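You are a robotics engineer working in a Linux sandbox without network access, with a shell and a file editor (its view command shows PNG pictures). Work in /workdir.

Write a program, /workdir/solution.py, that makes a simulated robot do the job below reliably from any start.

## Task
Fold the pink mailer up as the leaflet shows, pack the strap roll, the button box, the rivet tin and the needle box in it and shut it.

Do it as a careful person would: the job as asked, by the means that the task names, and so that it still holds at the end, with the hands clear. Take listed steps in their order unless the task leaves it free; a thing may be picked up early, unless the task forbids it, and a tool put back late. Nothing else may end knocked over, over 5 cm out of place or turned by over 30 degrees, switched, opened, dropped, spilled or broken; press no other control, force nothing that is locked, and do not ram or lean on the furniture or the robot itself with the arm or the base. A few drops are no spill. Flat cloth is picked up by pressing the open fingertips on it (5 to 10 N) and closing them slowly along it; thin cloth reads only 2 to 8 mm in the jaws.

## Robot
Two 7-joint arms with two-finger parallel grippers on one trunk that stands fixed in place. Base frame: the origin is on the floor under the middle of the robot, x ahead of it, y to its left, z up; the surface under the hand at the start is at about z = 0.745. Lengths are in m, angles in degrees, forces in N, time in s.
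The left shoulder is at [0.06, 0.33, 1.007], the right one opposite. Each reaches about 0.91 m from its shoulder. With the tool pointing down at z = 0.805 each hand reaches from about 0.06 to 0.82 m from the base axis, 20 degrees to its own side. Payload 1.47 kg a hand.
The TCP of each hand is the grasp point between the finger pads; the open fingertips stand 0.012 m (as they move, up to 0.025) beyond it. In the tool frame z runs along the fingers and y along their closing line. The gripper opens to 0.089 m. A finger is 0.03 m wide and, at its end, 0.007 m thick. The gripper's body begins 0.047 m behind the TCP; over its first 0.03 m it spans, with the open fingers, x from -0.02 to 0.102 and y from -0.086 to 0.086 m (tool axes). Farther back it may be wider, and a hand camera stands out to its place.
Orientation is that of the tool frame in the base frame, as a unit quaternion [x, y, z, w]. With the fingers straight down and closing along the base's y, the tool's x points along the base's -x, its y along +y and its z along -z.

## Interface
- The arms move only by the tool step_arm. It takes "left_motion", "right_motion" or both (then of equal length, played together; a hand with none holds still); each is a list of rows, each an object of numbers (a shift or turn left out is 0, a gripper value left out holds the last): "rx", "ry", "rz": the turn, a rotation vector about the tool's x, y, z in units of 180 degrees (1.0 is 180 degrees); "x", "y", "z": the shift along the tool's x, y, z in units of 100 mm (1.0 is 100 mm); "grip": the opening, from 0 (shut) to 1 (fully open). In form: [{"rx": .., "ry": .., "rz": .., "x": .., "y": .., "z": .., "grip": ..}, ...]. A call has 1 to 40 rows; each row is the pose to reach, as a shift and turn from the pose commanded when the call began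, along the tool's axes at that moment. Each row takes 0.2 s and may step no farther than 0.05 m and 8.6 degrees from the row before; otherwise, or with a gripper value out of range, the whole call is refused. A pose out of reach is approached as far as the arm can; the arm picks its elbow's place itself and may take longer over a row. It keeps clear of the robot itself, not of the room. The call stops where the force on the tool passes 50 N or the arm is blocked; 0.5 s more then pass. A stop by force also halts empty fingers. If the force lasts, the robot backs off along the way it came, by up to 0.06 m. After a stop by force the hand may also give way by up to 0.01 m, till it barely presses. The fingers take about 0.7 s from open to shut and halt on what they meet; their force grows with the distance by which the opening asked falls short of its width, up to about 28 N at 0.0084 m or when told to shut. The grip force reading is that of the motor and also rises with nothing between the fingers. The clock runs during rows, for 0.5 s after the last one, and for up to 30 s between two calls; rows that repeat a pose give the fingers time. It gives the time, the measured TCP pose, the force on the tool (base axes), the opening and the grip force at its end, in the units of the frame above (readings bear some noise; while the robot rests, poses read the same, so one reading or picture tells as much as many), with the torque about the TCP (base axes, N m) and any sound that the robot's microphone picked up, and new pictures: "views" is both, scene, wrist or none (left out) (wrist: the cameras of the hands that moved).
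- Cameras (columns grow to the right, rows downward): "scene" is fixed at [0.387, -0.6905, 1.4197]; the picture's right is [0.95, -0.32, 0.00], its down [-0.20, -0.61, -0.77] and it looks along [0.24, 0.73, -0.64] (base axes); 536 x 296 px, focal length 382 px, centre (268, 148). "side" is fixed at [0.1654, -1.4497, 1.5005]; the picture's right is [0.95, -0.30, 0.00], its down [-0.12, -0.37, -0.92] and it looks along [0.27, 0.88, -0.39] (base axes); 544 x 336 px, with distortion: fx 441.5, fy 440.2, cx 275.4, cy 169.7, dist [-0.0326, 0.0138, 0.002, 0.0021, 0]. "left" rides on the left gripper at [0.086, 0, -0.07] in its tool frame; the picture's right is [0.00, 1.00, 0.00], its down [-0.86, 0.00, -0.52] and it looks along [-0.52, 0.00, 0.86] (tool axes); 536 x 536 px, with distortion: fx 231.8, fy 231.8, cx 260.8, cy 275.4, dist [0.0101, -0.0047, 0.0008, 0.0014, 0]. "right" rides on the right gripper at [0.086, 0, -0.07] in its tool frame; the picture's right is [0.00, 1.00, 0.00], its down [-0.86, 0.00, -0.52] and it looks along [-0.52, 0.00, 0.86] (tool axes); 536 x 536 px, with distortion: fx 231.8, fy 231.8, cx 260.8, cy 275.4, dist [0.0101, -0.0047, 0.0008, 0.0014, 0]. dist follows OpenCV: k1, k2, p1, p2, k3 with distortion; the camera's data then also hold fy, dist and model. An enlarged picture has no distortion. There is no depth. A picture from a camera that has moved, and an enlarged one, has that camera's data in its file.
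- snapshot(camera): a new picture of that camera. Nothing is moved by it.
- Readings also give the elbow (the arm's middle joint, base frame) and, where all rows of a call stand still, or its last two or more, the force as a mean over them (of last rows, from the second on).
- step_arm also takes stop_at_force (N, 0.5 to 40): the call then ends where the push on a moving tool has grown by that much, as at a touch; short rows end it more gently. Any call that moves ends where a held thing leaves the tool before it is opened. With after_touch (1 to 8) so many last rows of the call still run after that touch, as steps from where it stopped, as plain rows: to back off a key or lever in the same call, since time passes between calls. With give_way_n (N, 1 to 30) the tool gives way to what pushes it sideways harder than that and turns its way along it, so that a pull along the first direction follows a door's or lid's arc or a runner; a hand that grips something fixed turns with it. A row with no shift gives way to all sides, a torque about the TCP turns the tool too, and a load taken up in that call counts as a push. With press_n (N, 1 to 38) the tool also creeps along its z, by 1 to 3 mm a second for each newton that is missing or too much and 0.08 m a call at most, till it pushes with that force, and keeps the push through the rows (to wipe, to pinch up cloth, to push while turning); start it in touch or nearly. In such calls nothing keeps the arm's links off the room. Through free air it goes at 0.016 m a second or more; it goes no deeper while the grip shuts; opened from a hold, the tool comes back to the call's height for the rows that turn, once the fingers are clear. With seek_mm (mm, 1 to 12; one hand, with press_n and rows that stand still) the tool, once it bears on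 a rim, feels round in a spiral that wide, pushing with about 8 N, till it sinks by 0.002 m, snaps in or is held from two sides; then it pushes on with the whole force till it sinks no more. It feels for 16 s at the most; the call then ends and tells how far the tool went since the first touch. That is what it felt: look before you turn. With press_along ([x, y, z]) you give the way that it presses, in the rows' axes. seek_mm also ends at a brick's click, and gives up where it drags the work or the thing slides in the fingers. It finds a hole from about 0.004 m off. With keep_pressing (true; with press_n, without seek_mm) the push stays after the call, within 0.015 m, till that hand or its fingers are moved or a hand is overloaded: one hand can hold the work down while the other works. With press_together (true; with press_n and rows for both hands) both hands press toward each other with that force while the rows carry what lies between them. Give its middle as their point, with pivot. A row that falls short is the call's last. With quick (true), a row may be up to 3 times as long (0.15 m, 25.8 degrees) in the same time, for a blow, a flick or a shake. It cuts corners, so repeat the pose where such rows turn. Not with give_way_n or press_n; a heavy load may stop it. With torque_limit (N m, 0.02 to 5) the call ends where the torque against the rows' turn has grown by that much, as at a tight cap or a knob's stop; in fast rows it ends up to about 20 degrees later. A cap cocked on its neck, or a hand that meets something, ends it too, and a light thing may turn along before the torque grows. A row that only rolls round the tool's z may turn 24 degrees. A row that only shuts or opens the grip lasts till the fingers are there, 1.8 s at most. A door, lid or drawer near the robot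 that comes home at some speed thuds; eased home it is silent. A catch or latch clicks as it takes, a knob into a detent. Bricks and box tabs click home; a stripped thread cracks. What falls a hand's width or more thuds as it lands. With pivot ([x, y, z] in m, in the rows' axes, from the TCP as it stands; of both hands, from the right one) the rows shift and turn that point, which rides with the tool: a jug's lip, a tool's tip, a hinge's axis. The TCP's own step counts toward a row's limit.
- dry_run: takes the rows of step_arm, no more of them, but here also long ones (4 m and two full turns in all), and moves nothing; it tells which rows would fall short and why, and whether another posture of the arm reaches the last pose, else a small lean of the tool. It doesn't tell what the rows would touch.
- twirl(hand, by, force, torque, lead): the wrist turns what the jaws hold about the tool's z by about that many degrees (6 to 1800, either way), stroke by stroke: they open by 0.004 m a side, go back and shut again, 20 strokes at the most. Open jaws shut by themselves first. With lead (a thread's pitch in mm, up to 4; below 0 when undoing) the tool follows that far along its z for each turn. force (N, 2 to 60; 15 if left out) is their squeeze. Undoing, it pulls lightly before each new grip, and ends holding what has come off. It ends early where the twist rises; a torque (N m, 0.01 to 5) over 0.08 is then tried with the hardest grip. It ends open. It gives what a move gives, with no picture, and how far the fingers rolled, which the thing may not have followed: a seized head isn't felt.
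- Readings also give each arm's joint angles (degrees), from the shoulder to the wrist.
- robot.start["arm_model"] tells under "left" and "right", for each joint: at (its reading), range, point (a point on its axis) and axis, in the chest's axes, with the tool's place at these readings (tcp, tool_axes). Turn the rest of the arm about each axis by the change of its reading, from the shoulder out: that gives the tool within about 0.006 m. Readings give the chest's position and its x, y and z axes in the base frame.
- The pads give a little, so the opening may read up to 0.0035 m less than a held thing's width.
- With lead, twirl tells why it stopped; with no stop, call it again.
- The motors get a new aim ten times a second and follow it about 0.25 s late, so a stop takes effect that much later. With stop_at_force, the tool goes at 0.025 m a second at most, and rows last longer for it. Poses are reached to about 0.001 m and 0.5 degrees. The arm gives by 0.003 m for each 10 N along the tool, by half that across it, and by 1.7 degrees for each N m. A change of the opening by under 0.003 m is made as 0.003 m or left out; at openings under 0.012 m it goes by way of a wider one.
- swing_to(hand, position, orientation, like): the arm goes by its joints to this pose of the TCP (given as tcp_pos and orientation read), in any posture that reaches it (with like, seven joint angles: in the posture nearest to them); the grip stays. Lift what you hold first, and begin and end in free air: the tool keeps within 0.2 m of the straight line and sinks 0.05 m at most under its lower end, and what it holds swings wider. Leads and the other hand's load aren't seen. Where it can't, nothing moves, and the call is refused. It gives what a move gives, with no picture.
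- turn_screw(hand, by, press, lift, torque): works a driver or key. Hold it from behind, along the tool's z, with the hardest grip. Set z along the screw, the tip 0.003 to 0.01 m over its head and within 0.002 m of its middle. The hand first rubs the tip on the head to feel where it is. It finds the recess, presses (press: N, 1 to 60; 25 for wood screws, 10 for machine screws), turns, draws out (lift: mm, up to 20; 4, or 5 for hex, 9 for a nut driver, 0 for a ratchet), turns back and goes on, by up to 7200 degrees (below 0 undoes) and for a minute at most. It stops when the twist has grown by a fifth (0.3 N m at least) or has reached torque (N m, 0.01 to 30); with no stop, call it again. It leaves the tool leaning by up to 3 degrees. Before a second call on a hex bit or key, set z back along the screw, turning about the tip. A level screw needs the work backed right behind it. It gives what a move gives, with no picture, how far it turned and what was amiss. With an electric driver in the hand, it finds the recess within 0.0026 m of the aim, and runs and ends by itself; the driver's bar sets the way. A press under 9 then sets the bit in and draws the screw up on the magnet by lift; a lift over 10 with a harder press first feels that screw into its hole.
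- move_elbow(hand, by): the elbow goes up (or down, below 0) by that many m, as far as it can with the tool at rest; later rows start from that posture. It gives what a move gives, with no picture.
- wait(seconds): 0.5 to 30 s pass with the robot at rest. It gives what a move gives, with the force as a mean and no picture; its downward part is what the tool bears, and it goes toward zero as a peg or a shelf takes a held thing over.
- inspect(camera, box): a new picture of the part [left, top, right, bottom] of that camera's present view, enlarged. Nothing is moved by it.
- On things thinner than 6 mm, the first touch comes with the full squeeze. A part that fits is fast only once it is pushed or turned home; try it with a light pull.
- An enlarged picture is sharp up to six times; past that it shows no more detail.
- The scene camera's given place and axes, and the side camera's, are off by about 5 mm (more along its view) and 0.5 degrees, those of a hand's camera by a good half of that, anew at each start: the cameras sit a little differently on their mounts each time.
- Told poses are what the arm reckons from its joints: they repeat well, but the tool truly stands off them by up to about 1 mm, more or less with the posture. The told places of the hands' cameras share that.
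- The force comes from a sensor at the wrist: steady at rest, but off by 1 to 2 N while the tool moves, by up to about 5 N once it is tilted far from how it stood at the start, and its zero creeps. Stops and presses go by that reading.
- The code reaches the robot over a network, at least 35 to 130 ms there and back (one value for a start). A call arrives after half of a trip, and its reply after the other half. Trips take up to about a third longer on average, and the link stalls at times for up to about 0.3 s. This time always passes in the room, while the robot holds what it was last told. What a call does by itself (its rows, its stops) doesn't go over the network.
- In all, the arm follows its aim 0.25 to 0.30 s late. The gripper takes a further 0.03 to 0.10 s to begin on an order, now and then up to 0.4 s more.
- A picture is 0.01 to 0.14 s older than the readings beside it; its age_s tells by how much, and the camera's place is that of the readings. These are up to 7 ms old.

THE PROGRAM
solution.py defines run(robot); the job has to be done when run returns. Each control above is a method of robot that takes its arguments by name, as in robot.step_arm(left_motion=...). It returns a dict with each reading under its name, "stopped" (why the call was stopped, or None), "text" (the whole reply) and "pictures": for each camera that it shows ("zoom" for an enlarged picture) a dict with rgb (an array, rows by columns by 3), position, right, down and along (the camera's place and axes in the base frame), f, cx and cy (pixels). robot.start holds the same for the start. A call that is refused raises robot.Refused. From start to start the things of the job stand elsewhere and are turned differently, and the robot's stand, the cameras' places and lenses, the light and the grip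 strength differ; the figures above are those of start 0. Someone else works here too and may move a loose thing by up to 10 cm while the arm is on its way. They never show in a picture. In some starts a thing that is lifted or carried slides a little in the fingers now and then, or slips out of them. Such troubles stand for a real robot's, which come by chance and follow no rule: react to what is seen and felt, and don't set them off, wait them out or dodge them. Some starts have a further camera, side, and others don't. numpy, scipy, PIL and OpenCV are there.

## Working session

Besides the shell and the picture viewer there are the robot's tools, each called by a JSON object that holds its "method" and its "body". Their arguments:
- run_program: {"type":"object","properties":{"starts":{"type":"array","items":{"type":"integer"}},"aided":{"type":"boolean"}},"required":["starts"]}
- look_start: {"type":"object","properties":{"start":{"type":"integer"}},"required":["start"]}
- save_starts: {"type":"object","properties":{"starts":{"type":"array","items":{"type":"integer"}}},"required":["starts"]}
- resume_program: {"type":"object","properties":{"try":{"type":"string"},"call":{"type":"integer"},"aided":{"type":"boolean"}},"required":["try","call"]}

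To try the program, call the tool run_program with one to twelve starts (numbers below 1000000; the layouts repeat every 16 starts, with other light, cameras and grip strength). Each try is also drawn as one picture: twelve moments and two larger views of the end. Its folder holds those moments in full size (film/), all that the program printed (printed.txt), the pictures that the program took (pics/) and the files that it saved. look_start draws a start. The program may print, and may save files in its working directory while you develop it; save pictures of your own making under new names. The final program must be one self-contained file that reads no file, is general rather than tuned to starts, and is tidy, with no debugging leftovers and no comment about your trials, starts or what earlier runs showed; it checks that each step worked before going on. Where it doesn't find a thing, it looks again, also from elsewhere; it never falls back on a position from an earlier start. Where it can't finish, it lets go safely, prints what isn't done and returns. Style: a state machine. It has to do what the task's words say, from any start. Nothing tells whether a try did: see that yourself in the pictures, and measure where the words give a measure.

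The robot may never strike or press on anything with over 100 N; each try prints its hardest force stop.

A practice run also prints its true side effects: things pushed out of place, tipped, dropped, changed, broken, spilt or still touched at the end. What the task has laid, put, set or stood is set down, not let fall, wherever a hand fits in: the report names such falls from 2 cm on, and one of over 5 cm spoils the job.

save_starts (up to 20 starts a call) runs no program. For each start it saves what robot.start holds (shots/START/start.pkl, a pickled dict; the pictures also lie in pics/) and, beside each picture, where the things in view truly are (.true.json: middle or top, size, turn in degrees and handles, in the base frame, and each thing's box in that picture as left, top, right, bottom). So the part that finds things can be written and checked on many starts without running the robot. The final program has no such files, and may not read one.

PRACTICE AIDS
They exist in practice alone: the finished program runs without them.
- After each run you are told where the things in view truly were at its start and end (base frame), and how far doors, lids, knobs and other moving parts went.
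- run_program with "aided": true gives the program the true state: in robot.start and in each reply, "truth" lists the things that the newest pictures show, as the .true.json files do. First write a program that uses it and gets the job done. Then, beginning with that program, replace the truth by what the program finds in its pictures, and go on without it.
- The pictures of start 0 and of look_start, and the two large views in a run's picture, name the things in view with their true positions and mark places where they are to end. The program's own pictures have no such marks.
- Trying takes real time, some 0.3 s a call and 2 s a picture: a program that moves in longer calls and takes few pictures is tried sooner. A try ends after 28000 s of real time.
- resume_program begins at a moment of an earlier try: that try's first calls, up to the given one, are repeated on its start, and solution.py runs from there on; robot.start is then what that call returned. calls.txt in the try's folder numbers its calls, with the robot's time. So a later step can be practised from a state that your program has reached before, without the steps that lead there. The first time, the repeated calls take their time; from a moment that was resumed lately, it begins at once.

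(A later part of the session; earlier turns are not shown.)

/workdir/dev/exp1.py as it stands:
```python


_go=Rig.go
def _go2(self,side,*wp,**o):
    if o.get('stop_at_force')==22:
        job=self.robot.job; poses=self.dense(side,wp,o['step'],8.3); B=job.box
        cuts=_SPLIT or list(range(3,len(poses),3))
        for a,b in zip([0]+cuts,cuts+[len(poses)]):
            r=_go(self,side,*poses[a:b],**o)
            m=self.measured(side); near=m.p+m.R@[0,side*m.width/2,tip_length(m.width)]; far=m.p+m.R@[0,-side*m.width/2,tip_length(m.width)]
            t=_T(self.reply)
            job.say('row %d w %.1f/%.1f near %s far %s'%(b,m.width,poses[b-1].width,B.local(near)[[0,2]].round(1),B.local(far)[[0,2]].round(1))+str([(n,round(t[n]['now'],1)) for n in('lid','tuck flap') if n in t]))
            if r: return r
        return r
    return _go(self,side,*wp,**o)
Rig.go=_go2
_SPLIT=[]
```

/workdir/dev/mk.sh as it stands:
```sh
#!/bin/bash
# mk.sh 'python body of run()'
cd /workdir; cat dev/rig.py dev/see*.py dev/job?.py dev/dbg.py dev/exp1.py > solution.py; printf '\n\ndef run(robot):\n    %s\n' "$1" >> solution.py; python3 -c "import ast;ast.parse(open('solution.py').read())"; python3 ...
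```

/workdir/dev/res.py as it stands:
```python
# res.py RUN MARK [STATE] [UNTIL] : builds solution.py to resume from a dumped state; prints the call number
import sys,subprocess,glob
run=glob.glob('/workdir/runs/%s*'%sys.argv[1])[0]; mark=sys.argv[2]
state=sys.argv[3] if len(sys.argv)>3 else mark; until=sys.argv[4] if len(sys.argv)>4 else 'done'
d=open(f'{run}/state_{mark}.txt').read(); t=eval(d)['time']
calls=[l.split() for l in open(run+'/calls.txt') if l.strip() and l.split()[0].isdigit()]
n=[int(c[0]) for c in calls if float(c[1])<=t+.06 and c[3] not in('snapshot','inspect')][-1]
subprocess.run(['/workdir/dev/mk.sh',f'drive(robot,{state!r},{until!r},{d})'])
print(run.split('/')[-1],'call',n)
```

```bash
cd /workdir; cat dev/job1.py; cat dev/rig.py
```

```text
# ---------------------------------------------------------------- hand poses
# All are written for the left hand; s is +1 for it and -1 for the right, e is -1 at the front wall and +1 at the back.

WALLS = {-1: "front", 1: "back"}


def leaning(lean=0, tilt=0, roll=0):
    """Fingers down, with the wrist leant outwards and tilted towards the robot, after a roll of the camera inwards."""
    return turn("y", -tilt) @ turn("x", -lean) @ turn("z", roll) @ DOWN


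def floor_presser(box, s, z):
    return box.pose(s, [42, -9, z + 3.3], leaning(28, roll=180), 0)


def wall_lifter(box, s, wall, gap=0, rise=0, width=76):
    """The near pad of the open jaws against the front wall's edge."""
    v, lean, tilt = (np.interp(wall, [45, 88], ends) for ends in ([28, 45], [0, 25], [6, 3.5]))
    return box.pose(s, [-61.5 - 62.5 * cos(wall) - CARD / 2 * sin(wall) - gap, v, 62.5 * sin(wall) + rise], leaning(lean, tilt, 90), width, 1)


def wall_raiser(box, s, wall, start, gap=0):
    """The same pad, reaching down behind the edge of a wall that stood at the angle start, as the jaws close in on it."""
    depth = np.interp(wall, [start, start + 15, 88], [min(16, 62.5 * sin(start) - 3), 16, 26])
    return wall_lifter(box, s, wall, gap, -depth, np.interp(wall, [20, 42, 88], [76, 50, 30]))


def wall_grip(box, s, lean, wall, width, reach):
    """Jaws from above on the front wall."""
    return box.pose(s, [-61.5 - reach * cos(wall), 45, CARD / 2 + reach * sin(wall)], leaning(lean, 90 - wall, 90), width)


def ear_grip(box, s, wall, ear, width=0, under=True):
    """Jaws slantwise on the corner of the back wall's ear; when open, the lower pad lies against it."""
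    up_wall, off_wall = np.array([cos(wall), 0, sin(wall)]), np.array([-sin(wall), 0, cos(wall)])
    outward = np.array([0, 1.0, 0])
    along, normal = cos(ear) * outward + sin(ear) * off_wall, cos(ear) * off_wall - sin(ear) * outward
    z = -(cos(35) * along + sin(35) * up_wall)
    R = np.column_stack([np.cross(normal, z), normal, z])
    offset = max(width - CARD, 0) / 2 if under else 0
    return box.pose(s, np.array([61.5, 95, CARD / 2]) + 34 * (up_wall + along) + offset * normal, R, width)


def wall_folder(box, s, wall, width=0):
    """The grip that swings the back wall; the ear is bent so that the hand stays clear of table and card."""
    return ear_grip(box, s, wall, np.interp(wall, [0, 30, 90, 145], [50, 35, 10, -22]), width)


def ear_pusher(box, s, e, wall, ear, gap=0):
    """Shut fingers, reaching in from the side under the lid's wing, against the outside of an ear."""
    R = turn("z", np.interp(ear, [40, 150], [0, 30 if e > 0 else 0])) @ leaning(58, 0, 180)
    normal, along = np.array([e * cos(ear), sin(ear), 0]), np.array([-e * sin(ear), cos(ear), 0])
    off = np.abs(normal @ R[:, :2]) @ [15, 7] + CARD / 2 + gap
    hinge = np.array([e * (62.5 + 27 * cos(wall)), 95, 27])
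    return box.pose(s, hinge + np.interp(ear, [0, 90, 168], [32, 36, 38 if e > 0 else 31]) * along + off * normal, R, 0)


def wing_pusher(box, s, wall, gap=0, v=112):
    """Shut fingers, reaching in from the side, against the back of the upright lid's wing."""
    return box.pose(s, [61.5 + 142 * cos(wall) + 17 + gap, v, 142 * sin(wall)], leaning(58, 0, 180), 0)


def side_chain(outer, top, inner, reach):
    """Place (v, z) on the outside of a side flap, that far along its inner wall."""
    way = lambda a: np.array([cos(a), sin(a)])
    return [98, CARD / 2] + 63 * way(outer) + 7 * way(outer + top) + reach * way(outer + top + inner) + CARD / 2 * way(outer + top + inner - 90)


def side_finger(box, s, v, z, lean, width):
    """The inner pad's end at (v, z), near the front wall; the closer in it works, the more it tilts its camera off the lid."""
    tilt = np.interp(v, [140, 190], [12, 0])
    return box.pose(s, [np.interp(v, [160, 205], [-31, -50]), v, z + 15 * sin(tilt)], leaning(lean, tilt, 180), width, 1)


def side_straddler(box, s, v, z, lean, width):
    """Jaws astride a side flap, with the outer pad's end at (v, z)."""
    return side_finger(box, s, v - width * cos(lean), z + width * sin(lean), lean, width)


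def side_scoop(box, s, edge, lean, depth, width=0):
    """The back of the inner finger under the side flap's edge, with its tip that much beyond it."""
    v, z = edge - depth * np.array([sin(lean), cos(lean)]) + (7 + depth / 8) * np.array([cos(lean), -sin(lean)])
    return side_finger(box, s, v, z, lean, width)


def side_roller(box, s, outer, top, inner, reach, lean=20, width=52):
    """The inner fingertip on the outside of the inner wall: first its back corner touches, then its pad."""
    back = np.interp(outer + top + inner + lean, [165, 185], [7, 0])
    return side_finger(box, s, *side_chain(outer, top, inner, reach) + back * np.array([cos(lean), -sin(lean)]), lean, width)


def side_lifter(box, s, outer):
    """The scoop under the edge of a side flap that stands at this angle."""
    return side_scoop(box, s, side_chain(outer, 7, 7, 60), np.interp(outer, [20, 60], [35, 22]), 26, np.interp(outer, [25, 60], [0, 52]))


def side_rise(box, s, start):
    return [side_lifter(box, s, a) for a in span(start, 58, 5)] + [side_roller(box, s, a, 8, 8, 36) for a in (62, 66, 70, 74, 78, 82, 86, 90)]


def side_clamp(box, s, z, width=0, lean=0):
    """Jaws from above, centred on a rolled side wall."""
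    return side_finger(box, s, 94.5 - width / 2, z, lean, width)


def facing(item, spot, s, others, tries):
    """The spot, turned to suit the wrist; a round thing is taken where the fingers have room, another way at each try."""
    if not item.round:
        return Frame(*spot.origin[:2], s * ((s * spot.yaw + item.roll - 20) % 180 + 20 - item.roll), TRAY)
    ways = [Frame(*spot.origin[:2], s * yaw, TRAY) for yaw in (40, 60, 28, 85, 110, 135, 155, 170, 185, 200)]
    ways = [way for way in ways if finger_room(item, way, others) > 4] or [max(ways, key=lambda way: finger_room(item, way, others))]
    return ways[tries % len(ways)]


def item_grip(item, spot, s, rise=0, gap=None):
    """Jaws round an item that stands at this spot, with the fingertips just clear of the ground; shut on it if no gap is given."""
    R = leaning(item.lean * s * np.sign(item.place[1]), item.tilt, item.roll)
    z = 2.5 + np.abs(R[2, :2]) @ [15, item.width / 2 + 7] + rise
    pose = spot.pose(s, [0, 0, z], R, min(item.width + (gap or 0), JAW))
    return Pose(pose.p, pose.R, 0) if gap is None else pose


def lid_chain(lid, tuck, along_lid, along_tuck=None):
    """Point on the outside of the lid, or of its tuck flap, and the outward normal there."""
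    way = lambda a: np.array([-sin(a), 0, cos(a)])
    normal = way(lid - 90 if along_tuck is None else lid + tuck - 90)
    return [62.3, 0, 64.5] + along_lid * way(lid) + (along_tuck or 0) * way(lid + tuck) + CARD / 2 * normal, normal


def wing_folder(box, s, wing, gap=0):
    """Jaws from the side: the near fingertip sweeps the wing round while the far finger backs the upright lid."""
    R = leaning(70, 0, 90)
    way, normal = np.array([-sin(wing), cos(wing), 0]), np.array([cos(wing), sin(wing), 0])
    reach, give = np.interp(wing, [110, 155], [45, 35]), np.interp(wing, [0, 20, 105, 135], [0, 5, 5, 0])
    tip = [63.5, 87, 113] + reach * way + (np.abs(normal @ R[:, :2]) @ [15, 3.5] + CARD / 2 + gap - give) * normal + [3.5, 0, 0]
    return box.pose(s, tip, R, max(65 + np.interp(wing, [95, 125], [6, 0]) - tip[0], 14 if wing < 90 else 0), 1)


def tuck_grip(box, s, lid, tuck, width=0, v=58):
    """Level jaws from the side on the tuck flap, with the camera towards its crease."""
    point, normal = lid_chain(lid, tuck, 120, 28)
    R = np.column_stack([np.cross(normal, [0, -1, 0]), normal, [0, -1, 0]])
    return box.pose(s, point - CARD / 2 * normal + [0, v, 0], R, width)


def box_backer(box, s, gap=0):
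    """Shut fingers behind the middle of the back wall."""
    return box.pose(s, [74.5 + gap, 5, 40], leaning(35, -25, 180), 0)


def tuck_driver(box, s, lid, tuck, tilt=0, width=80, gap=0):
    """Open jaws astride the lid's front crease, with the near fingertip on the outside of the tuck flap."""
    point, normal = lid_chain(lid, tuck, 120, 31)
    R = leaning(0, tilt, 90)
    return box.pose(s, point + gap * normal - np.interp(lid + tuck - tilt, [80, 100], [7, 0]) * R[:, 1], R, width, 1)


def lid_presser(box, s, lid, reach, tilt, width, gap=0):
    """The same jaws with the far fingertip on top of the lid."""
    point, normal = lid_chain(lid, 0, reach)
    return box.pose(s, point + gap * normal, leaning(0, tilt, 90), width, -1)


def roll_of(s, pose):
    """How far the camera is rolled inwards, within the range that the wrist can turn through."""
    return (np.degrees(np.arctan2(-s * pose.R[1, 0], -pose.R[0, 0])) + 60) % 360 - 60


def unwound(s, start, goal):
    """Poses from one downward pose to another that roll the way the wrist can."""
    rolls = [roll_of(s, pose) for pose in (start, goal)]
    a, b = [Pose(pose.p, turn("z", -s * roll) @ pose.R, pose.width) for pose, roll in zip((start, goal), rolls)]
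    steps = [(t, a.toward(b, t)) for t in span(0, 1, 1 / (1 + abs(rolls[1] - rolls[0]) // 60))]
    return [Pose(pose.p, turn("z", s * np.interp(t, [0, 1], rolls)) @ pose.R, pose.width) for t, pose in steps]


def upright(pose):
    """The nearest orientation with the fingers straight down."""
    axis = np.cross(pose.R[:, 2], -UP)
    return Rotation.from_rotvec(axis / (np.linalg.norm(axis) + 1e-9) * np.arccos(np.clip(-pose.R[2, 2], -1, 1))).as_matrix() @ pose.R
import re

import numpy as np
import cv2
from scipy.optimize import least_squares
from scipy.spatial.transform import Rotation

# Lengths are in mm and angles in degrees unless a name says otherwise.
HANDS = {1: "left", -1: "right"}
DOWN = np.diag([-1.0, 1.0, -1.0])       # fingers down, closing along v, camera towards the robot
UP = np.array([0.0, 0.0, 1.0])
JAW = 88.8
TABLE = 745.0
CARD = 3.0
ELBOW_UP = [20, 0, 0, 120, 0, 65, -140]  # joint angles of an easy posture over the table


def sin(a):
    return np.sin(np.radians(a))


def cos(a):
    return np.cos(np.radians(a))


def turn(axis, a):
    return Rotation.from_euler(axis, a, degrees=True).as_matrix()


def span(a, b, step):
    """Evenly spaced values after a, up to and including b."""
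    return np.linspace(a, b, int(np.ceil(abs(b - a) / step - 1e-6)) + 1)[1:]


def tip_length(width):
    """How far the fingertips stand beyond the TCP at this opening."""
    return np.interp(width / JAW, [0, .1, .2, .35, .5, .62, .75, .88, 1], [24.1, 24.8, 25.1, 24.9, 23.7, 22.1, 19.6, 16.4, 12.3])


class Pose:
    """TCP place and axes in the base frame, and the opening."""

    def __init__(self, p, R, width):
        self.p, self.R, self.width = np.array(p, float), R, float(width)

    def shifted(self, d, width=None):
        return Pose(self.p + d, self.R, self.width if width is None else width)

    def toward(self, other, t):
        rotvec = Rotation.from_matrix(self.R.T @ other.R).as_rotvec()
        return Pose(self.p + t * (other.p - self.p), self.R @ Rotation.from_rotvec(t * rotvec).as_matrix(),
                    self.width + t * (other.width - self.width))

    def angle_to(self, other):
        return np.degrees(Rotation.from_matrix(self.R.T @ other.R).magnitude())


class Frame:
    """The mailer's floor: u towards the lid, v to the left, z up from the table."""

    def __init__(self, x, y, yaw, z=TABLE):
        self.origin, self.yaw, self.R = np.array([x, y, z], float), yaw, turn("z", yaw)

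    def point(self, p, side=1):
        return self.origin + (np.asarray(p, float) * [1, side, 1]) @ self.R.T

    def moved(self, u, v):
        return Frame(*self.point([u, v, 0])[:2], self.yaw, self.origin[2])

    def local(self, p, side=1):
        return ((np.asarray(p, float) - self.origin) @ self.R) * [1, side, 1]

    def pose(self, side, tip, R, width, pad=0, across=0):
        """Pose that puts a fingertip point at tip; written for the left hand, mirrored for the right.

        pad is +1 or -1 for the end of that finger's pad and 0 for the point between the two."""
        mirror = np.diag([1.0, side, 1.0])
        tcp = np.asarray(tip, float) - R @ [across, pad * width / 2, tip_length(width)]
        return Pose(self.point(tcp, side), self.R @ mirror @ R @ mirror, width)


class Trouble(Exception):
    """A step did not turn out as it should."""


class Rig:
    """Turns lists of poses into step_arm rows and keeps track of what was commanded."""

    def __init__(self, robot):
        self.robot = robot
        self.reply = robot.start
        self.aim = {s: self.measured(s) for s in HANDS}
        self.unsure = {s: False for s in HANDS}
        self.clicks = 0
        self.carrier = None         # the hand that carries an item
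        self.shoulder = 1000 * np.add(robot.start["arm_model"]["left"]["point"][0], robot.start["chest position"])

    def read(self, side, name):
        return np.array(self.reply[HANDS[side] + "_" + name], float)

    def measured(self, side):
        return Pose(1000 * self.read(side, "tcp_pos"), Rotation.from_quat(self.read(side, "orientation")).as_matrix(),
                    1000 * self.read(side, "width"))

    def force(self, side):
        return self.read(side, "contact_force")

    def resync(self, side):
        now = self.measured(side)
        self.aim[side] = Pose(now.p, now.R, self.aim[side].width)

    def dense(self, side, waypoints, step, swing):
        poses, last = [], self.aim[side]
        for goal in waypoints:
            count = max(1, np.linalg.norm(goal.p - last.p) / step, last.angle_to(goal) / swing)
            poses += [last.toward(goal, t) for t in span(0, 1, 1 / np.ceil(count))]
            last = goal
        return poses

    def rows(self, side, poses):
        start, rows = self.aim[side], []
        for pose in poses:
            shift = start.R.T @ (pose.p - start.p) / 100
            rotvec = Rotation.from_matrix(start.R.T @ pose.R).as_rotvec() / np.pi
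            values = [*shift, *rotvec, np.clip(pose.width / JAW, 0, 1)]
            rows.append(dict(zip(("x", "y", "z", "rx", "ry", "rz", "grip"), map(float, values))))
        return rows

    def call(self, chunk, options):
        """One step_arm call; tells what kept it from its last row, if anything."""
        self.reply = self.robot.step_arm(**{HANDS[s] + "_motion": self.rows(s, poses) for s, poses in chunk.items()}, **options)
        self.clicks += self.reply["text"].count("click")
        short = self.reply["stopped"] or " ".join(line for line in self.reply["text"].split("\n") if "out of reach" in line)
        self.aim.update({s: poses[-1] for s, poses in chunk.items()})
        for s in HANDS if self.reply["stopped"] else chunk:
            if short or "press_n" in options:
                self.resync(s)
                self.unsure[s] = True
            elif self.unsure[s] and np.linalg.norm(self.force(s)) < 1.5:
                self.resync(s)
                self.unsure[s] = False
        if short and "stop_at_force" not in options and "left the" not in short: print("   SHORT", short[:170], [self.read(s, "joint angles").round() for s in HANDS], [self.force(s) for s in HANDS])  # dbg
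        return short

    def raise_elbow(self, side):
        """Raises an elbow that has sagged to either side, since a wall may stand close by."""
        shoulder = self.shoulder * [1, side, 1]
        way = (self.aim[side].p - 260 * self.aim[side].R[:, 2] - shoulder)[:2]
        if abs(np.linalg.det([way / np.linalg.norm(way), (1000 * self.read(side, "elbow") - shoulder)[:2]])) > 35:
            self.reply = self.robot.move_elbow(hand=HANDS[side], by=.3)

    def swing(self, side, pose, like=ELBOW_UP):
        self.reply = self.robot.swing_to(hand=HANDS[side], position=(pose.p / 1000).tolist(),
                                         orientation=Rotation.from_matrix(pose.R).as_quat().tolist(), like=like)
        self.resync(side)

    def unwind(self, side):
        """In free air, undoes the twist that a shoulder gathers while its upper arm stands upright."""
        self.raise_elbow(side)
        joints = self.read(side, "joint angles").tolist()
        if abs(joints[2]) > 45:
            self.swing(side, self.aim[side], [joints[0] + joints[2], 0, 0, *joints[3:]])

    def plan(self, paths, step, swing):
        todo = {s: self.dense(s, way, step, swing) for s, way in paths.items()}
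        length = max(map(len, todo.values()))
        return {s: poses + poses[-1:] * (length - len(poses)) for s, poses in todo.items()}, length

    def move(self, paths, step=45, swing=8.3, slack=6, **options):
        """Plays {side: waypoints}. With stop_at_force it tells whether something was touched."""
        if swing > 8.6:
            options["quick"] = True
        for _ in range(12):
            todo, length = self.plan(paths, step, swing)
            done = 40
            short = self.call({s: poses[:done] for s, poses in todo.items()}, options)
            if "as much as was asked" in short:
                return True
            if "passed its limit" in short or "blocked" in short:
                raise Trouble("a hand ran into something")
            if "left the tool" in short:
                if self.carrier in paths:
                    raise Trouble("the item slipped out of the jaws")
                done = int(re.search(r"row (\d+)", short).group(1)) - 1
            if done >= length:
                if short and any(np.linalg.norm(self.aim[s].p - poses[-1].p) > slack or self.aim[s].angle_to(poses[-1]) > 1.5 * slack
                                 for s, poses in todo.items()):
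                    raise Trouble("a pose is out of reach")
                return False
            paths = {s: poses[done:] for s, poses in todo.items()}
        raise Trouble("a move kept being stopped")

    def go(self, side, *waypoints, **options):
        return self.move({side: waypoints}, **options)

    def travel(self, paths):
        """A brisk move through free air, with the elbows up."""
        for s in paths:
            self.raise_elbow(s)
        self.move(paths, step=60, swing=18, slack=25)

    def press(self, side, direction, newtons, waypoints, **options):
        along = [float(x) for x in self.aim[side].R.T @ direction]
        self.go(side, *waypoints, press_n=newtons, press_along=along, slack=np.inf, **options)

    def wait(self, seconds):
        self.reply = self.robot.wait(seconds=seconds)
```

```bash
cd /workdir; sed -n 290,442p dev/job2.py; cat dev/dbg.py; cat dev/lg.sh
```

```text
        rig.unwind(s)
        rig.travel({hand: [self.lookout(hand)] for hand in HANDS})
        self.look(*HANDS)
        if self.model["back"] <= 72:
            raise Trouble("the back wall is not up")
        return "ears"

    def take_ear(self, s, wall):
        """Slips a finger under the back ear; while that lies flat, the holder tips the blank to lift it off the table."""
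        rig, box = self.rig, self.box
        outward, under = box.R @ [0, s, 0], box.R @ [sin(wall), 0, -cos(wall)]
        fork, tip = wall_folder(box, s, wall, 56), 1 if wall < 15 else 0

        def holder(share):
            return self.grip(np.interp(share * tip, [0, .5, 1], [88, 64, 55])).shifted(38 * share * tip * UP)
        rig.move({s: [fork.shifted(55 * outward + 40 * UP), fork.shifted(52 * outward + 11 * under)], -s: [holder(1)]})
        rig.go(s, fork.shifted(14 * outward + 11 * under), step=12)
        rig.move({s: [fork.shifted(5 * outward + 3 * under), fork], -s: [holder(.5), holder(0)]}, step=8, swing=5)
        rig.go(s, *[wall_folder(box, s, wall, width) for width in (43, 30, 20, 13, 0, 0)])
        if not self.pinched(s):
            raise Trouble("the ear is not between the pads")

    def open_ears(self, s):
        return [e for e in (1, -1) if self.model.get(f"{HANDS[s]} {WALLS[e]} ear", 0) < 70]

    def ears(self):
        for s in (self.worker, -self.worker):
            ends = self.open_ears(s)
            if ends:
                self.hold(-s)
                self.rig.travel({s: [self.aside(s)]})
                for e in ends:
                    self.turn_ear(s, e)
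                self.rig.travel({s: [self.aside(s), self.lookout(s)]})
                self.look(s, -s)
                if self.open_ears(s):
                    raise Trouble("an ear is not turned in")
        return "flaps"

    def turn_ear(self, s, e):
        """Pushes an ear almost flat on to its wall, so that it stays square."""
        box, rig, wall = self.box, self.rig, self.model[WALLS[e]]
        name = f"{HANDS[s]} {WALLS[e]} ear"
        begin = min(self.model.get(name, 0), 70)
        ready = ear_pusher(box, s, e, wall, begin, 14)
        rig.travel({s: [ready.shifted(box.R @ [0, 48 * s, 25])]})
        self.expect({name: 88})
        rig.go(s, ready, *[ear_pusher(box, s, e, wall, a) for a in span(begin, 168, 14)])
        rig.wait(1)
        rig.go(s, *[ear_pusher(box, s, e, wall, a) for a in span(168, 90, 20)], ear_pusher(box, s, e, wall, 90, 70).shifted(25 * UP))

    # ---- the side walls

    def flaps(self):
        """Gives both side flaps a set, so that a finger can get behind them."""
        for s in (-self.worker, self.worker):
            if self.flap_is_flat(s):
                self.hold(-s)
                self.raise_flap(s)
                self.look(s, -s)
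                if self.flap_is_flat(s):
                    raise Trouble("a side flap is not up")
        return "sides"

    def flap_is_flat(self, s):
        return s not in self.curled and self.model.get(HANDS[s] + " outer", 0) < 27

    def raise_flap(self, s):
        """The holder tips the box up so that a finger gets under the side flap and stands it up."""
        rig, box = self.rig, self.box
        edge, hoisted = np.array([228, 43]), self.grip().shifted(55 * UP)
        rig.move({s: [side_scoop(box, s, edge + [8, 45], 35, 0), side_scoop(box, s, edge + [16, -19], 35, 0)], -s: [hoisted]})
        self.say("hoisted", 1)  # dbg
        rig.go(s, side_scoop(box, s, edge, 35, 24), step=12)
        self.say("scooped", 1)  # dbg
        self.expect({HANDS[s] + " outer": 48})
        rise = side_rise(box, s, 8)
        rig.move({s: rise + rise[-1:] * 4 + rise[:2:-2] + [side_lifter(box, s, 20)], -s: [hoisted.shifted(-55 * t * UP) for t in span(0, 1, .2)]})
        rig.travel({s: [side_scoop(box, s, [225, 125], 35, 0), self.lookout(s)]})

    def sides(self):
        for s in (self.worker, -self.worker):
            if s not in self.rolled:
                if self.flap_is_flat(s):
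                    return "flaps"
                self.hold(-s)
                self.rig.travel({s: [side_scoop(self.box, s, [225, 125], 35, 0)]})
                if not self.rolled:
                    self.right_back_wall(s)
                if s in self.curled:
                    self.close_side(s)
                else:
                    self.roll_side(s)
                self.expect({f"{HANDS[s]} {name}": 55 for name in ("outer", "top", "inner")})
                self.seat_tabs(s)
                self.rolled.append(s)
                self.fix({"front": 88, "back": 89, **{f"{HANDS[s]} {name}": 90 for name in ("outer", "top", "inner")}})
                self.rig.go(s, side_clamp(self.box, s, 100), self.lookout(s))
                self.look(s, -s)
        self.release()
        return "pack"

    def right_back_wall(self, s):
        """Turning the ears in leaves the back wall leaning out; a light push on the lid stands it up again."""
        box, wall = self.box, np.clip(self.model["back"], 64, 72) - 2
        self.rig.travel({s: [wing_pusher(box, s, wall, 16, 190)]})
        self.rig.go(s, wing_pusher(box, s, wall, 16), *[wing_pusher(box, s, a) for a in (*span(wall, 101, 4), 101, 101, 97, 93, 89, 85)],
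                    wing_pusher(box, s, 85, 6, 190))
        self.say("righted",1)  # dbg
        self.model["back"] = 86
        self.rig.travel({s: [side_scoop(box, s, [225, 125], 35, 0)]})

    def roll_side(self, s):
        """Rolls the flap over the ears: the upper crease is bent first, by a push close to it and along the finger, whose tip would fold."""
        rig, box = self.rig, self.box.moved(0, -1.5 * s)
        rig.travel({s: [side_scoop(box, s, [228, 80], 35, 0), side_lifter(box, s, 20)]})
        rig.go(s, *side_rise(box, s, 20))
        bends = ((16, 12, 34, 34), (28, 12, 28, 42), (42, 12, 22, 44), (56, 12, 18, 42), (70, 14, 18, 37), (84, 16, 18, 31), (100, 18, 18, 25),
                 (104, 22, 18, 21), (96, 34, 24, 18), (92, 44, 32, 14, 46), (90, 54, 40, 8, 40), (90, 64, 47, 2, 32))
        self.curled[s] = rig.clicks
        self.fix({f"{HANDS[s]} {end} ear": 90 for end in WALLS.values()})
        rig.go(s, *[side_roller(box, s, 90, *bend) for bend in bends], step=2.5)
        self.say("rolled")  # dbg

    def close_side(self, s):
        """Takes a flap that has sprung back after its rolling between the open jaws, and brings it over the ears again."""
        box = self.box
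        self.rig.travel({s: [side_straddler(box, s, 190, z, 45, 85) for z in (70, 28)]})
        way = ((140, 28, 45, 85), (101, 50, 45, 60), (101, 57, 45, 22), (101, 44, 45, 22), (101, 42, 30, 21), (101, 34, 15, 24), (101, 22, 2, 32))
        self.rig.go(s, *[side_straddler(box, s, *step) for step in way], step=3, swing=3)
        self.say("rolled")  # dbg

    def seat_tabs(self, s):
        """Squeezes the double wall low down and drags its inner side to the floor, then presses on its top, till the tabs click."""
        rig, box = self.rig, self.box
        for squeezes in range(4):
            if squeezes:
                rig.go(s, *[side_finger(box, s, 75, z, 0, 28) for z in (8, 8, 15)])
            rig.go(s, *[side_finger(box, s, 99.5 - width, 15, 0, width) for width in (26, 22, 18, 14)], *[side_clamp(box, s, 15)] * 3)
            self.say("squeezed w %.1f" % rig.measured(s).width)  # dbg
            if not 13 < rig.measured(s).width < 30:
                break
        if rig.measured(s).width > 13:
            raise Trouble("a side wall can't be squeezed shut")
        box = box.moved(0, np.clip(.7 * rig.force(s) @ box.R[:, 1], -3, 3))
        rig.go(s, side_clamp(box, s, 15), *[side_clamp(box, s, z, lean=-5) for z in (8, 2, 2, 2)], step=1.5)
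        self.say("dragged")  # dbg
        rig.go(s, *[side_clamp(box, s, 8, width) for width in (0, 0, 0, 16, 26, 34, 34)], side_clamp(box, s, 85, 34),
               *[side_clamp(box, s, z) for z in (85, 85, 70, 65, 62)])
        rig.press(s, -UP, 27, [side_clamp(box, s, 62)] * 8)
        self.say("pressed")  # dbg
        if rig.clicks == self.curled[s]:
            raise Trouble("the tabs of a side wall do not click in")


# ---- debugging
_HEARD=[]
def _T(r):
    return {t['name'].replace('pink mailer','').strip():t for t in r.get('truth',[])}
def _ab(n): return ''.join(w[0] for w in n.replace(' wall','').replace('wall ','').replace('lid wing','wing').replace(' flap','').split())
def _say(self,tag='',z=0,log=False):
    r=self.rig.reply; t=_T(r)
    s=' '.join(_ab(n)+'=%.0f'%x['now'] for n,x in sorted(t.items()) if 'now' in x and abs(x['now'])>1.5)
    b=t.get('')
    if z: s+=' Z '+' '.join(_ab(n)+'=%.0f'%(1000*x['centre'][2]-746.5) for n,x in sorted(t.items()) if 'now' in x and _ab(n) in('lbe','rbe','li','ri','t','b'))
    f=lambda k:' '.join('%.1f'%x for x in r[k+'_contact_force'])
    print('%.0f'%r['time'],tag,'|',s,'|',b and '%.0f %.0f %.0f y%.0f t%.0f'%(*(1000*np.array(b['centre'])),b['yaw']+90,b['tilt']) or '','| L',f('left'),'R',f('right'),' '.join(_HEARD),file=open('log.txt','a')); _HEARD.clear()
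def _seen(self,views,m):
    self.say('SEEN %.1f %.1f y%.1f %s mis %.2f'%(m['x'],m['y'],m['yaw'],' '.join(_ab(n)+'=%.0f'%m[n] for n in sorted(self.loose)),mismatch(views,m)),log=True)
    import pickle
    self.count=getattr(self,'count',0)+1
    for v in views:
        im=v.rgb[...,::-1].copy(); cs,_=cv2.findContours((v.draw(m)>.5).astype(np.uint8),cv2.RETR_LIST,cv2.CHAIN_APPROX_NONE); cv2.drawContours(im,cs,-1,(0,255,0),1)
        cv2.imwrite('fit%02d_%s.jpg'%(self.count,v.hand),(im*(.7+.3*v.clear[...,None])).astype(np.uint8))
Job.say=_say; Job.seen=_seen
_View,_refit=View,refit
class View(_View):
    def __init__(s,hand,picture,tool,table=None,other=None):
        s.args=dict(hand=hand,pic={k:v for k,v in picture.items() if k!='rgb'},png=cv2.imencode('.png',picture['rgb'])[1],tool=_plain(tool),table=table,other=other)
        _View.__init__(s,hand,picture,tool,table,other)
def refit(views,known,loose,doubtful):
    import pickle,sys,time
    job=sys._getframe(1).f_locals['self']; t0=time.process_time(); out=_refit(views,known,loose,doubtful)
    pickle.dump(dict(views=[v.args for v in views],known=dict(known),loose=list(loose),doubtful=list(doubtful),out=dict(out),truth=job.rig.reply.get('truth'),t=job.rig.reply['time'],where=sys._getframe(2).f_code.co_name,cpu=time.process_time()-t0),open('looks.pkl','ab'))
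    return out
_ARM={'left': {'at': [71.76, -25.66, -42.3, 123.94, -17.4, 76.39, -143.34], 'range': [[-175.0, 175.0], [-116.0, 118.0], [-175.0, 175.0], [-3.0, 181.0], [-175.0, 175.0], [-95.0, 178.0], [-175.0, 175.0]], 'point': [[0.06, 0.33, 0.0], [0.06, 0.33, 0.0], [0.0203, 0.4505, 0.2641], [0.0648, 0.4283, 0.2809], [0.3596, 0.2378, 0.2713], [0.3596, 0.2378, 0.2713], [0.4204, 0.1925, 0.1742]], 'axis': [[0.0, 0.0, -1.0], [0.9498, 0.313, 0.0], [0.1355, -0.4112, -0.9014], [0.5125, 0.8077, -0.2914], [-0.7791, 0.5801, 0.2376], [0.5971, 0.8022, -0.0009], [0.0024, -0.0006, 1.0]], 'slides': [False, False, False, False, False, False, False], 'tcp': [0.42, 0.1926, 0.0244], 'tool_axes': [[-1.0, 0.0, 0.0024], [0.0, 1.0, 0.0006], [-0.0024, 0.0006, -1.0]]}, 'right': {'at': [83.4, -16.67, -49.47, 112.56, -12.84, 78.74, -142.3], 'range': [[-175.0, 175.0], [-116.0, 118.0], [-175.0, 175.0], [-3.0, 181.0], [-175.0, 175.0], [-95.0, 178.0], [-175.0, 175.0]], 'point': [[0.06, -0.33, 0.0], [0.06, -0.33, 0.0], [0.0503, -0.4135, 0.2807], [0.0937, -0.3856, 0.2905], [0.3817, -0.1848, 0.2976], [0.3817, -0.1848, 0.2976], [0.4418, -0.1383, 0.2006]], 'axis': [[0.0, 0.0, 1.0], [-0.9934, 0.1149, 0.0], [-0.033, -0.2849, 0.958], [-0.5619, 0.798, 0.218], [0.7759, 0.5998, -0.1955], [-0.6116, 0.7912, 0.0], [-0.0002, -0.0001, -1.0]], 'slides': [False, False, False, False, False, False, False], 'tcp': [0.4418, -0.1383, 0.0508], 'tool_axes': [[-1.0, 0.0, 0.0002], [0.0, 1.0, -0.0001], [-0.0002, -0.0001, -1.0]]}}
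def _plain(x):
    if isinstance(x,Frame): return ('Frame',*map(float,x.origin[:2]),float(x.yaw))
    if isinstance(x,Pose): return ('Pose',x.p.tolist(),x.R.tolist(),x.width)
    if isinstance(x,np.ndarray): return ('arr',x.round(3).tolist())
    if isinstance(x,dict): return {k:_plain(v) for k,v in x.items()}
    if isinstance(x,list): return [_plain(v) for v in x]
    if isinstance(x,(float,np.floating)): return round(float(x),3)
    return x
def _rich(x):
    if isinstance(x,tuple) and x and x[0]=='Frame': return Frame(*x[1:])
    if isinstance(x,tuple) and x and x[0]=='Pose': return Pose(x[1],np.array(x[2]),x[3])
    if isinstance(x,tuple) and x and x[0]=='arr': return np.array(x[1],np.float32)
    if isinstance(x,dict): return {k:_rich(v) for k,v in x.items()}
    if isinstance(x,list): return [_rich(v) for v in x]
    return x
def _dump(job,state):
    d={k:_plain(v) for k,v in vars(job).items() if k not in('robot','rig','last','count')}
    open('state_%s.txt'%state,'w').write(repr(dict(d,carrier=job.rig.carrier,aim=_plain(job.rig.aim),time=job.rig.reply['time'])))
Job.mark=_dump
class _Spy:
    def __init__(s,robot): s.r=robot; s.start=robot.start; s.Refused=robot.Refused; s.q=[robot.start[h+'_joint angles'] for h in('left','right')]
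    def __getattr__(s,name):
        def f(**k):
            import pickle,sys
            r=getattr(s.r,name)(**k)
            _HEARD.extend(l[:150] for l in r['text'].split('\n') if re.search('heard|left the tool',l))
            if name=='snapshot' and 'truth' in r: s.job.rig.reply={**s.job.rig.reply,'truth':r['truth']}
            if name in('step_arm','move_elbow','swing_to'):
                fr=sys._getframe(); names=[]
                while fr: names.append(fr.f_code.co_name); fr=fr.f_back
                q=[r[h+'_joint angles'] for h in('left','right')]
                pickle.dump(dict(name=name,k=k,q0=s.q,q=q,t=r['time'],stopped=r['stopped'],where=[n for n in names if hasattr(Job,n)][:3],f=[r[h+'_contact_force'] for h in('left','right')]),open('spy.pkl','ab')); s.q=q
            return r
        return f
def make(robot,init=None):
    robot=_Spy(robot)
    robot.start.setdefault('arm_model',_ARM)
    job=robot.job=Job(robot)
    if init:
        init=_rich(init); init.pop('time',0); job.rig.aim=init.pop('aim',job.rig.aim); job.rig.carrier=init.pop('carrier',None)
        for k,v in init.items(): setattr(job,k,v)
    return job
def drive(robot,state='survey',until='done',init=None,hook=None):
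    job=make(robot,init); seen={}
    if hook: hook(job)
    while state not in(until,'done'):
        print('==',state,'%.1f'%job.rig.reply['time'],file=open('log.txt','a'))
        seen[state]=seen.get(state,0)+1; _dump(job,state+(str(seen[state]) if seen[state]>1 else ''))
        try: state=getattr(job,state)()
        except (Trouble,robot.Refused) as e:
            print('%.0f'%job.rig.reply['time'],state,'TROUBLE',str(e)[:200]); job.say('TROUBLE '+str(e)[:200])
            for c in('left','right','scene'): robot.snapshot(camera=c)
            state=job.setback(state)
    _dump(job,state)
    return job
#!/bin/bash
cat /workdir/runs/$1*/log.txt | sed -E 's/\b(lbe|lfe|rbe|rfe|li|lo|lt|ri|ro|rt)=[0-9-]+ //g; s/np.float64//g; s/array//g' | cut -c1-${2:-200}
```

```bash
cd /workdir; sed -i 's/^_SPLIT=.*/_SPLIT=[22,24,26,28]/' dev/exp1.py; python3 dev/res.py 077_start218 shut shut recover
```

```text
077_start218 call 284
```

{"method": "resume_program", "body": {"try": "077_start218", "call": 284, "aided": true}}

```text
start 218: the program ran to its end; ended at 555 s after 14 calls; force stops 0; side effects: none; picture: runs/079_start218/film.png
truly, at the start (base frame, m): pink mailer middle [0.395, 0.012, 0.746], turned -97.0 degrees; strap roll middle [0.51, 0.338, 0.76], turned -92.0 degrees; pink mailer inside top [0.399, 0.011, 0.748], turned -97.0 degrees; button box middle [0.421, 0.345, 0.759], turned -97.0 degrees; rivet tin middle [0.495, -0.32, 0.759], turned -92.0 degrees; needle box middle [0.406, -0.312, 0.758], turned -97.0 degrees; pink mailer right inner wall middle [0.37, -0.186, 0.746], turned to 0.0 degrees (shut 90.0, open 0.0); pink mailer right wall top middle [0.374, -0.152, 0.746], turned to 0.0 degrees (shut 90.0, open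 0.0); pink mailer right back ear middle [0.47, -0.121, 0.746], turned to 0.0 degrees (shut 90.0, open 0.0); pink mailer right outer wall middle [0.378, -0.117, 0.746], turned to 0.0 degrees (shut 90.0, open 0.0); notions tray middle [0.45, -0.316, 0.75], turned -95.0 degrees; pink mailer right lid wing middle [0.565, -0.121, 0.746], turned to 0.0 degrees (shut 90.0, open 0.0); pink mailer right front ear middle [0.288, -0.098, 0.746], turned to -0.0 degrees (shut 90.0, open 0.0); pink mailer left outer wall middle [0.412, 0.141, 0.746], turned to 0.0 degrees (shut 90.0, open 0.0); pink mailer left front ear middle [0.32, 0.145, 0.746], turned to -0.0 degrees (shut 90.0, open 0.0); pink mailer left wall top middle [0.416, 0.175, 0.746], turned to 0.0 degrees (shut 90.0, open 0.0)
truly, at the end (base frame, m): pink mailer middle [0.446, 0.004, 0.746], turned -83.0 degrees; strap roll middle [0.472, 0.045, 0.758], turned -127.0 degrees; pink mailer inside top [0.45, 0.005, 0.748], turned -83.0 degrees; button box middle [0.415, 0.039, 0.757], turned 96.0 degrees; pink mailer right wall top middle [0.457, -0.09, 0.809], turned to 91.8 degrees (shut 90.0, open 0.0); pink mailer left wall top middle [0.434, 0.099, 0.809], turned to 92.9 degrees (shut 90.0, open 0.0); notions tray middle [0.451, -0.316, 0.75], turned -95.0 degrees; pink mailer right outer wall middle [0.458, -0.093, 0.778], turned to 89.6 degrees (shut 90.0, open 0.0); pink mailer left outer wall middle [0.434, 0.102, 0.778], turned to 89.6 degrees (shut 90.0, open 0.0); pink mailer right lid wing middle [0.456, -0.079, 0.784], turned to 96.2 degrees (shut 90.0, open 0.0); pink mailer right inner wall middle [0.457, -0.086, 0.778], turned to 87.6 degrees (shut 90.0, open 0.0); pink mailer left lid wing middle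 [0.436, 0.088, 0.784], turned to 96.3 degrees (shut 90.0, open 0.0); pink mailer left inner wall middle [0.435, 0.095, 0.778], turned to 86.4 degrees (shut 90.0, open 0.0); trim tray middle [0.465, 0.341, 0.75], turned -95.0 degrees; pink mailer lid middle [0.446, 0.004, 0.807], turned to 91.0 degrees (shut 90.0, open 0.0); pink mailer front wall middle [0.384, -0.003, 0.778], turned to 89.2 degrees (shut 90.0, open 0.0)
truly, parts that move: pink mailer right inner wall turns from 90 (shut) to 0 (open) degrees: 0 at the start, 0 to 87.6 on the way, 87.6 at the end; pink mailer right wall top turns from 90 (shut) to 0 (open) degrees: 0 at the start, 0 to 91.8 on the way, 91.8 at the end; pink mailer right back ear turns from 90 (shut) to 0 (open) degrees: 0 at the start, 0 to 0 on the way, 0 at the end; pink mailer right outer wall turns from 90 (shut) to 0 (open) degrees: 0 at the start, 0 to 89.6 on the way, 89.6 at the end; pink mailer right lid wing turns from 90 (shut) to 0 (open) degrees: 0 at the start, 0 to 96.3 on the way, 96.2 at the end; pink mailer right front ear turns from 90 (shut) to 0 (open) degrees: -0 at the start, -0 to -0 on the way, -0 at the end; pink mailer left outer wall turns from 90 (shut) to 0 (open) degrees: 0 at the start, 0 to 89.6 on the way, 89.6 at the end; pink mailer left front ear turns from 90 (shut) to 0 (open) degrees: -0 at the start, -0 to -0 on the way, -0 at the end
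The mailer is folded, packed and shut.
```

```bash
cd /workdir; bash dev/lg.sh 079_start218 220; echo; bash dev/lg.sh 077_start218 200 | sed -n '/== tuck/,$p'; echo; bash dev/lg.sh 078_start218 220; sed -n '283,320p' runs/077_start218/calls.txt | cut -c1-170
```

```text
== shut 519.3
528 row 22 w 81.5/80.0 near [-59.6 108.7] far [ 21.9 108.1][('lid', 59.5), ('tuck flap', 80.1)] | b=91 f=89 lw=96 l=60 rw=96 t=80 | 454 6 747 y7 t0 | L 3.9 -0.7 -0.7 R -5.0 -0.3 3.7 
529 row 24 w 75.9/74.0 near [-52.1 100.4] far [ 23.7 103.4][('lid', 62.0), ('tuck flap', 103.3)] | b=91 f=90 lw=96 l=62 rw=96 t=103 | 455 6 746 y7 t0 | L 6.4 -0.9 -1.7 R -6.6 -0.9 4.0 
530 row 26 w 69.3/68.0 near [-52.2  93.5] far [ 16.8 100.6][('lid', 65.2), ('tuck flap', 108.7)] | b=90 f=90 lw=96 l=65 rw=96 t=109 | 456 6 746 y7 t0 | L 6.3 -0.6 -1.4 R -5.2 -0.7 2.6 
532 row 28 w 63.7/62.0 near [-53.5  88.1] far [ 9.4 98.6][('lid', 67.9), ('tuck flap', 108.6)] | b=91 f=90 lw=96 l=68 rw=96 t=109 | 456 6 746 y7 t0 | L 5.8 0.2 -1.3 R -6.2 -0.3 3.1 
536 row 46 w 58.7/58.0 near [-85.3  49. ] far [-28.3  62.8][('lid', 91.0), ('tuck flap', 88.6)] | b=91 f=89 lw=96 l=91 rw=96 t=89 | 446 4 746 y7 t0 | L 0.1 -1.3 -0.8 R 0.4 -1.4 8.7 
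536 pressed lid | b=91 f=89 lw=96 l=91 rw=96 t=89 | 446 4 746 y7 t0 | L 0.1 -1.3 -0.8 R 0.4 -1.4 8.7 
553 SEEN 447.4 4.9 y7.3 l=92 t=90 mis 0.06 | b=91 lw=96 l=91 rw=96 t=89 | 446 4 746 y7 t0 | L 0.1 -1.3 -1.0 R 0.1 0.5 -0.1 

== tuck 495.0
500 SEEN 455.3 3.7 y6.6  mis 0.05 | lw=96 rw=96 | 459 4 746 y7 t0 | L 0.2 -1.4 -1.0 R -0.3 0.2 -0.1 
519 SEEN 456.6 5.6 y6.7 l=34 t=40 mis 0.05 | lw=96 rw=96 | 458 5 746 y7 t0 | L 0.3 -1.0 -1.2 R -0.2 0.2 -0.2 
== shut 519.3
538 pressed lid | b=91 f=91 lw=96 l=87 rw=96 t=46 | 450 5 746 y7 t0 | L 0.1 -1.3 -0.8 R 0.4 -4.4 14.4 
557 SEEN 446.4 5.0 y7.9 l=59 t=36 mis 0.05 | lw=96 rw=96 | 447 5 746 y8 t0 | L 0.5 -1.2 -0.8 R 0.1 0.2 -0.3 stopped in row 3 (right hand): the held thing left the tool; the commanded pose is now the m
557 TROUBLE the lid does not stay shut | lw=96 rw=96 | 447 5 746 y8 t0 | L 0.5 -1.2 -0.8 R 0.1 0.2 -0.3 
== recover 556.8
574 SEEN 446.4 4.4 y7.8 l=59 t=37 mis 0.05 | lw=96 rw=96 | 447 5 746 y8 t0 | L 0.3 -1.3 -0.7 R 0.3 0.3 -0.2 
== shut 574.3
586 pressed lid | b=91 f=91 lw=96 l=87 rw=96 t=44 | 439 4 746 y8 t0 | L 0.2 -1.1 -0.7 R 1.1 -3.8 16.1 
606 SEEN 437.3 3.6 y8.5 l=59 t=37 mis 0.05 | lw=96 rw=96 | 437 4 746 y8 t0 | L 0.4 -1.3 -1.0 R 0.3 0.3 -0.1 stopped in row 3 (right hand): the held thing left the tool; the commanded pose is now the m
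606 TROUBLE the lid does not stay shut | lw=96 rw=96 | 437 4 746 y8 t0 | L 0.4 -1.3 -1.0 R 0.3 0.3 -0.1 
== recover 606.3
624 SEEN 437.1 3.8 y8.4 l=59 t=38 mis 0.03 | lw=96 rw=96 | 437 4 746 y8 t0 | L -0.1 -1.2 -1.2 R -0.2 0.3 -0.2 
== shut 624.0
636 pressed lid | b=91 f=91 lw=96 l=87 rw=96 t=48 | 431 3 746 y9 t0 | L 0.2 -1.5 -0.7 R 2.0 -3.9 17.7 
655 SEEN 428.9 3.0 y8.7 l=60 t=38 mis 0.04 | lw=96 rw=96 | 429 3 746 y9 t0 | L 0.2 -1.2 -0.9 R 0.5 0.5 -0.3 stopped in row 3 (right hand): the held thing left the tool; the commanded pose is now the m
655 TROUBLE the lid does not stay shut | lw=96 rw=96 | 429 3 746 y9 t0 | L 0.2 -1.2 -0.9 R 0.5 0.5 -0.3 
== recover 655.2
671 SEEN 428.6 3.0 y8.9 l=59 t=38 mis 0.05 | lw=96 rw=96 | 429 3 746 y9 t0 | L 0.1 -1.1 -0.7 R 0.3 -0.1 -0.1 
== shut 671.3
684 pressed lid | b=91 f=91 lw=96 l=87 rw=96 t=47 | 422 2 746 y10 t0 | L 0.5 -1.3 -0.6 R 1.0 -3.4 16.5 
704 SEEN 419.2 0.7 y9.9 l=59 t=41 mis 0.06 | lw=96 rw=96 | 419 1 746 y10 t0 | L 0.3 -1.1 -0.8 R 0.7 0.6 0.3 stopped in row 3 (right hand): the held thing left the tool; the commanded pose is now the m
704 TROUBLE the lid does not stay shut | lw=96 rw=96 | 419 1 746 y10 t0 | L 0.3 -1.1 -0.8 R 0.7 0.6 0.3 
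== recover 704.5
722 SEEN 419.2 0.5 y10.1 l=59 t=42 mis 0.05 | lw=96 rw=96 | 419 1 746 y10 t0 | L 0.3 -1.1 -0.9 R 0.6 0.6 -0.3 
== shut 722.0
734 pressed lid | b=91 f=90 lw=96 l=92 rw=96 t=88 | 408 0 746 y11 t0 | L 0.5 -1.0 -0.7 R 1.5 -1.6 8.2 
752 SEEN 409.9 0.4 y10.9 l=92 t=90 mis 0.04 | lw=96 rw=96 | 408 0 746 y11 t0 | L 0.5 -1.1 -1.1 R 0.1 0.6 0.2 

== shut 519.3
524 row 3 w 79.9/80.0 near [-36.1 166.4] far [ 43.8 166.5][('lid', 35.2), ('tuck flap', 46.1)] | b=91 lw=96 l=35 rw=96 t=46 | 451 4 746 y7 t0 | L 0.1 -1.3 -1.1 R 0.4 0.6 1.1 
525 row 6 w 80.5/80.0 near [-43.7 157.2] far [ 36.8 157.2][('lid', 39.8), ('tuck flap', 49.0)] | b=91 lw=96 l=40 rw=96 t=49 | 451 4 746 y7 t0 | L 0.2 -1.3 -1.0 R 0.1 -0.2 1.4 
527 row 9 w 80.5/80.0 near [-50.3 148.5] far [ 30.2 148.7][('lid', 44.4), ('tuck flap', 49.1)] | b=91 lw=96 l=44 rw=96 t=49 | 451 4 746 y7 t0 | L 0.2 -1.3 -1.0 R -0.1 0.0 1.8 
528 row 12 w 79.9/80.0 near [-56.6 139.1] far [ 23.2 139.2][('lid', 48.9), ('tuck flap', 50.5)] | b=91 lw=96 l=49 rw=96 t=50 | 451 4 746 y7 t0 | L 0.1 -1.2 -1.0 R 1.0 0.9 0.9 
529 row 15 w 80.9/80.0 near [-61. 130.] far [ 19.9 130. ][('lid', 52.7), ('tuck flap', 54.8)] | b=91 f=90 lw=96 l=53 rw=96 t=55 | 452 5 746 y7 t0 | L 0.9 -1.3 -0.9 R -0.9 -0.5 2.6 
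530 row 18 w 81.2/80.0 near [-62.6 120.1] far [ 18.6 119.9][('lid', 56.0), ('tuck flap', 63.6)] | b=91 f=90 lw=96 l=56 rw=96 t=64 | 452 5 746 y7 t0 | L 1.6 -1.1 -0.6 R -2.7 -0.1 3.0 
532 row 21 w 81.5/80.0 near [-60.2 111.5] far [ 21.3 111.1][('lid', 58.5), ('tuck flap', 76.6)] | b=91 f=90 lw=96 l=58 rw=96 t=77 | 453 5 747 y7 t0 | L 3.2 -0.9 -0.4 R -4.9 -0.6 3.8 
533 row 24 w 75.9/74.0 near [-51.3 100.1] far [ 24.6 103.3][('lid', 62.2), ('tuck flap', 105.3)] | b=90 f=90 lw=96 l=62 rw=96 t=105 | 455 6 746 y7 t0 | L 6.6 -1.4 -1.9 R -6.5 -0.4 3.9 
534 row 27 w 66.0/65.0 near [-51.7  90.6] far [13.7 99.5][('lid', 66.7), ('tuck flap', 111.3)] | b=90 f=90 lw=96 l=67 rw=96 t=111 | 456 6 746 y7 t0 | L 6.6 -1.0 -1.6 R -5.3 0.2 2.5 
535 row 30 w 58.7/57.2 near [-54.  82.] far [ 3.1 95.6][('lid', 71.1), ('tuck flap', 109.5)] | b=90 f=90 lw=96 l=71 rw=96 t=110 | 456 6 746 y7 t0 | L 6.0 -0.4 -1.0 R -5.9 -0.2 2.5 
536 row 33 w 50.8/50.0 near [-56.6  73.2] far [-8.8 90.2][('lid', 75.2), ('tuck flap', 105.8)] | b=91 f=90 lw=96 l=75 rw=96 t=106 | 456 6 746 y7 t0 | L 5.8 -0.4 -1.0 R -5.0 -0.3 1.9 
538 row 36 w 53.5/53.0 near [-63.8  69.2] far [-13.6  87.6][('lid', 76.0), ('tuck flap', 100.2)] | b=91 f=90 lw=96 l=76 rw=96 t=100 | 451 5 746 y7 t0 | L 0.8 -1.2 -0.5 R 0.3 0.0 0.3 
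540 row 39 w 57.1/56.7 near [-75.6  66.2] far [-21.1  83.2][('lid', 76.1), ('tuck flap', 100.2)] | b=91 f=90 lw=96 l=76 rw=96 t=100 | 451 5 746 y7 t0 | L 0.1 -1.2 -0.7 R 1.5 0.9 1.5 
541 row 42 w 56.8/58.0 near [-83.6  58.8] far [-28.3  71.9][('lid', 84.7), ('tuck flap', 94.6)] | b=91 f=90 lw=96 l=85 rw=96 t=95 | 447 4 746 y7 t0 | L 0.2 -1.2 -0.8 R 1.2 0.9 1.7 
542 row 45 w 57.1/58.0 near [-84.7  49.6] far [-29.1  62.9][('lid', 91.1), ('tuck flap', 88.5)] | b=91 f=89 lw=96 l=91 rw=96 t=88 | 447 4 746 y7 t0 | L 0.1 -1.2 -0.8 R 0.7 -0.8 4.2 
543 row 46 w 57.8/58.0 near [-84.3  48.8] far [-28.2  62.6][('lid', 91.1), ('tuck flap', 88.5)] | b=91 f=89 lw=96 l=91 rw=96 t=88 | 447 4 746 y7 t0 | L 0.1 -1.2 -0.7 R 0.2 -2.7 9.1 
543 pressed lid | b=91 f=89 lw=96 l=91 rw=96 t=88 | 447 4 746 y7 t0 | L 0.1 -1.2 -0.7 R 0.2 -2.7 9.1 
283 518.0 s step_arm
284 519.3 s step_arm
285 519.4 s snapshot
286 519.5 s snapshot
287 524.2 s step_arm
288 526.6 s step_arm
289 535.7 s step_arm
290 538.0 s step_arm
291 548.5 s wait
292 549.5 s step_arm
293 550.5 s step_arm
294 553.2 s step_arm
295 556.8 s wait
296 556.8 s snapshot
297 556.9 s snapshot
298 558.6 s snapshot
299 558.7 s snapshot
300 558.8 s snapshot
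301 559.9 s step_arm
302 561.5 s step_arm
303 564.0 s swing_to
304 565.4 s step_arm
305 567.7 s step_arm
306 570.3 s swing_to
307 571.7 s move_elbow
308 572.7 s move_elbow
309 574.3 s step_arm
310 574.3 s snapshot
311 574.4 s snapshot
312 577.9 s step_arm
313 579.4 s step_arm
314 586.4 s step_arm
315 597.0 s wait
316 597.9 s step_arm
317 598.9 s step_arm
318 600.0 s move_elbow
319 602.8 s step_arm
320 606.3 s wait
```

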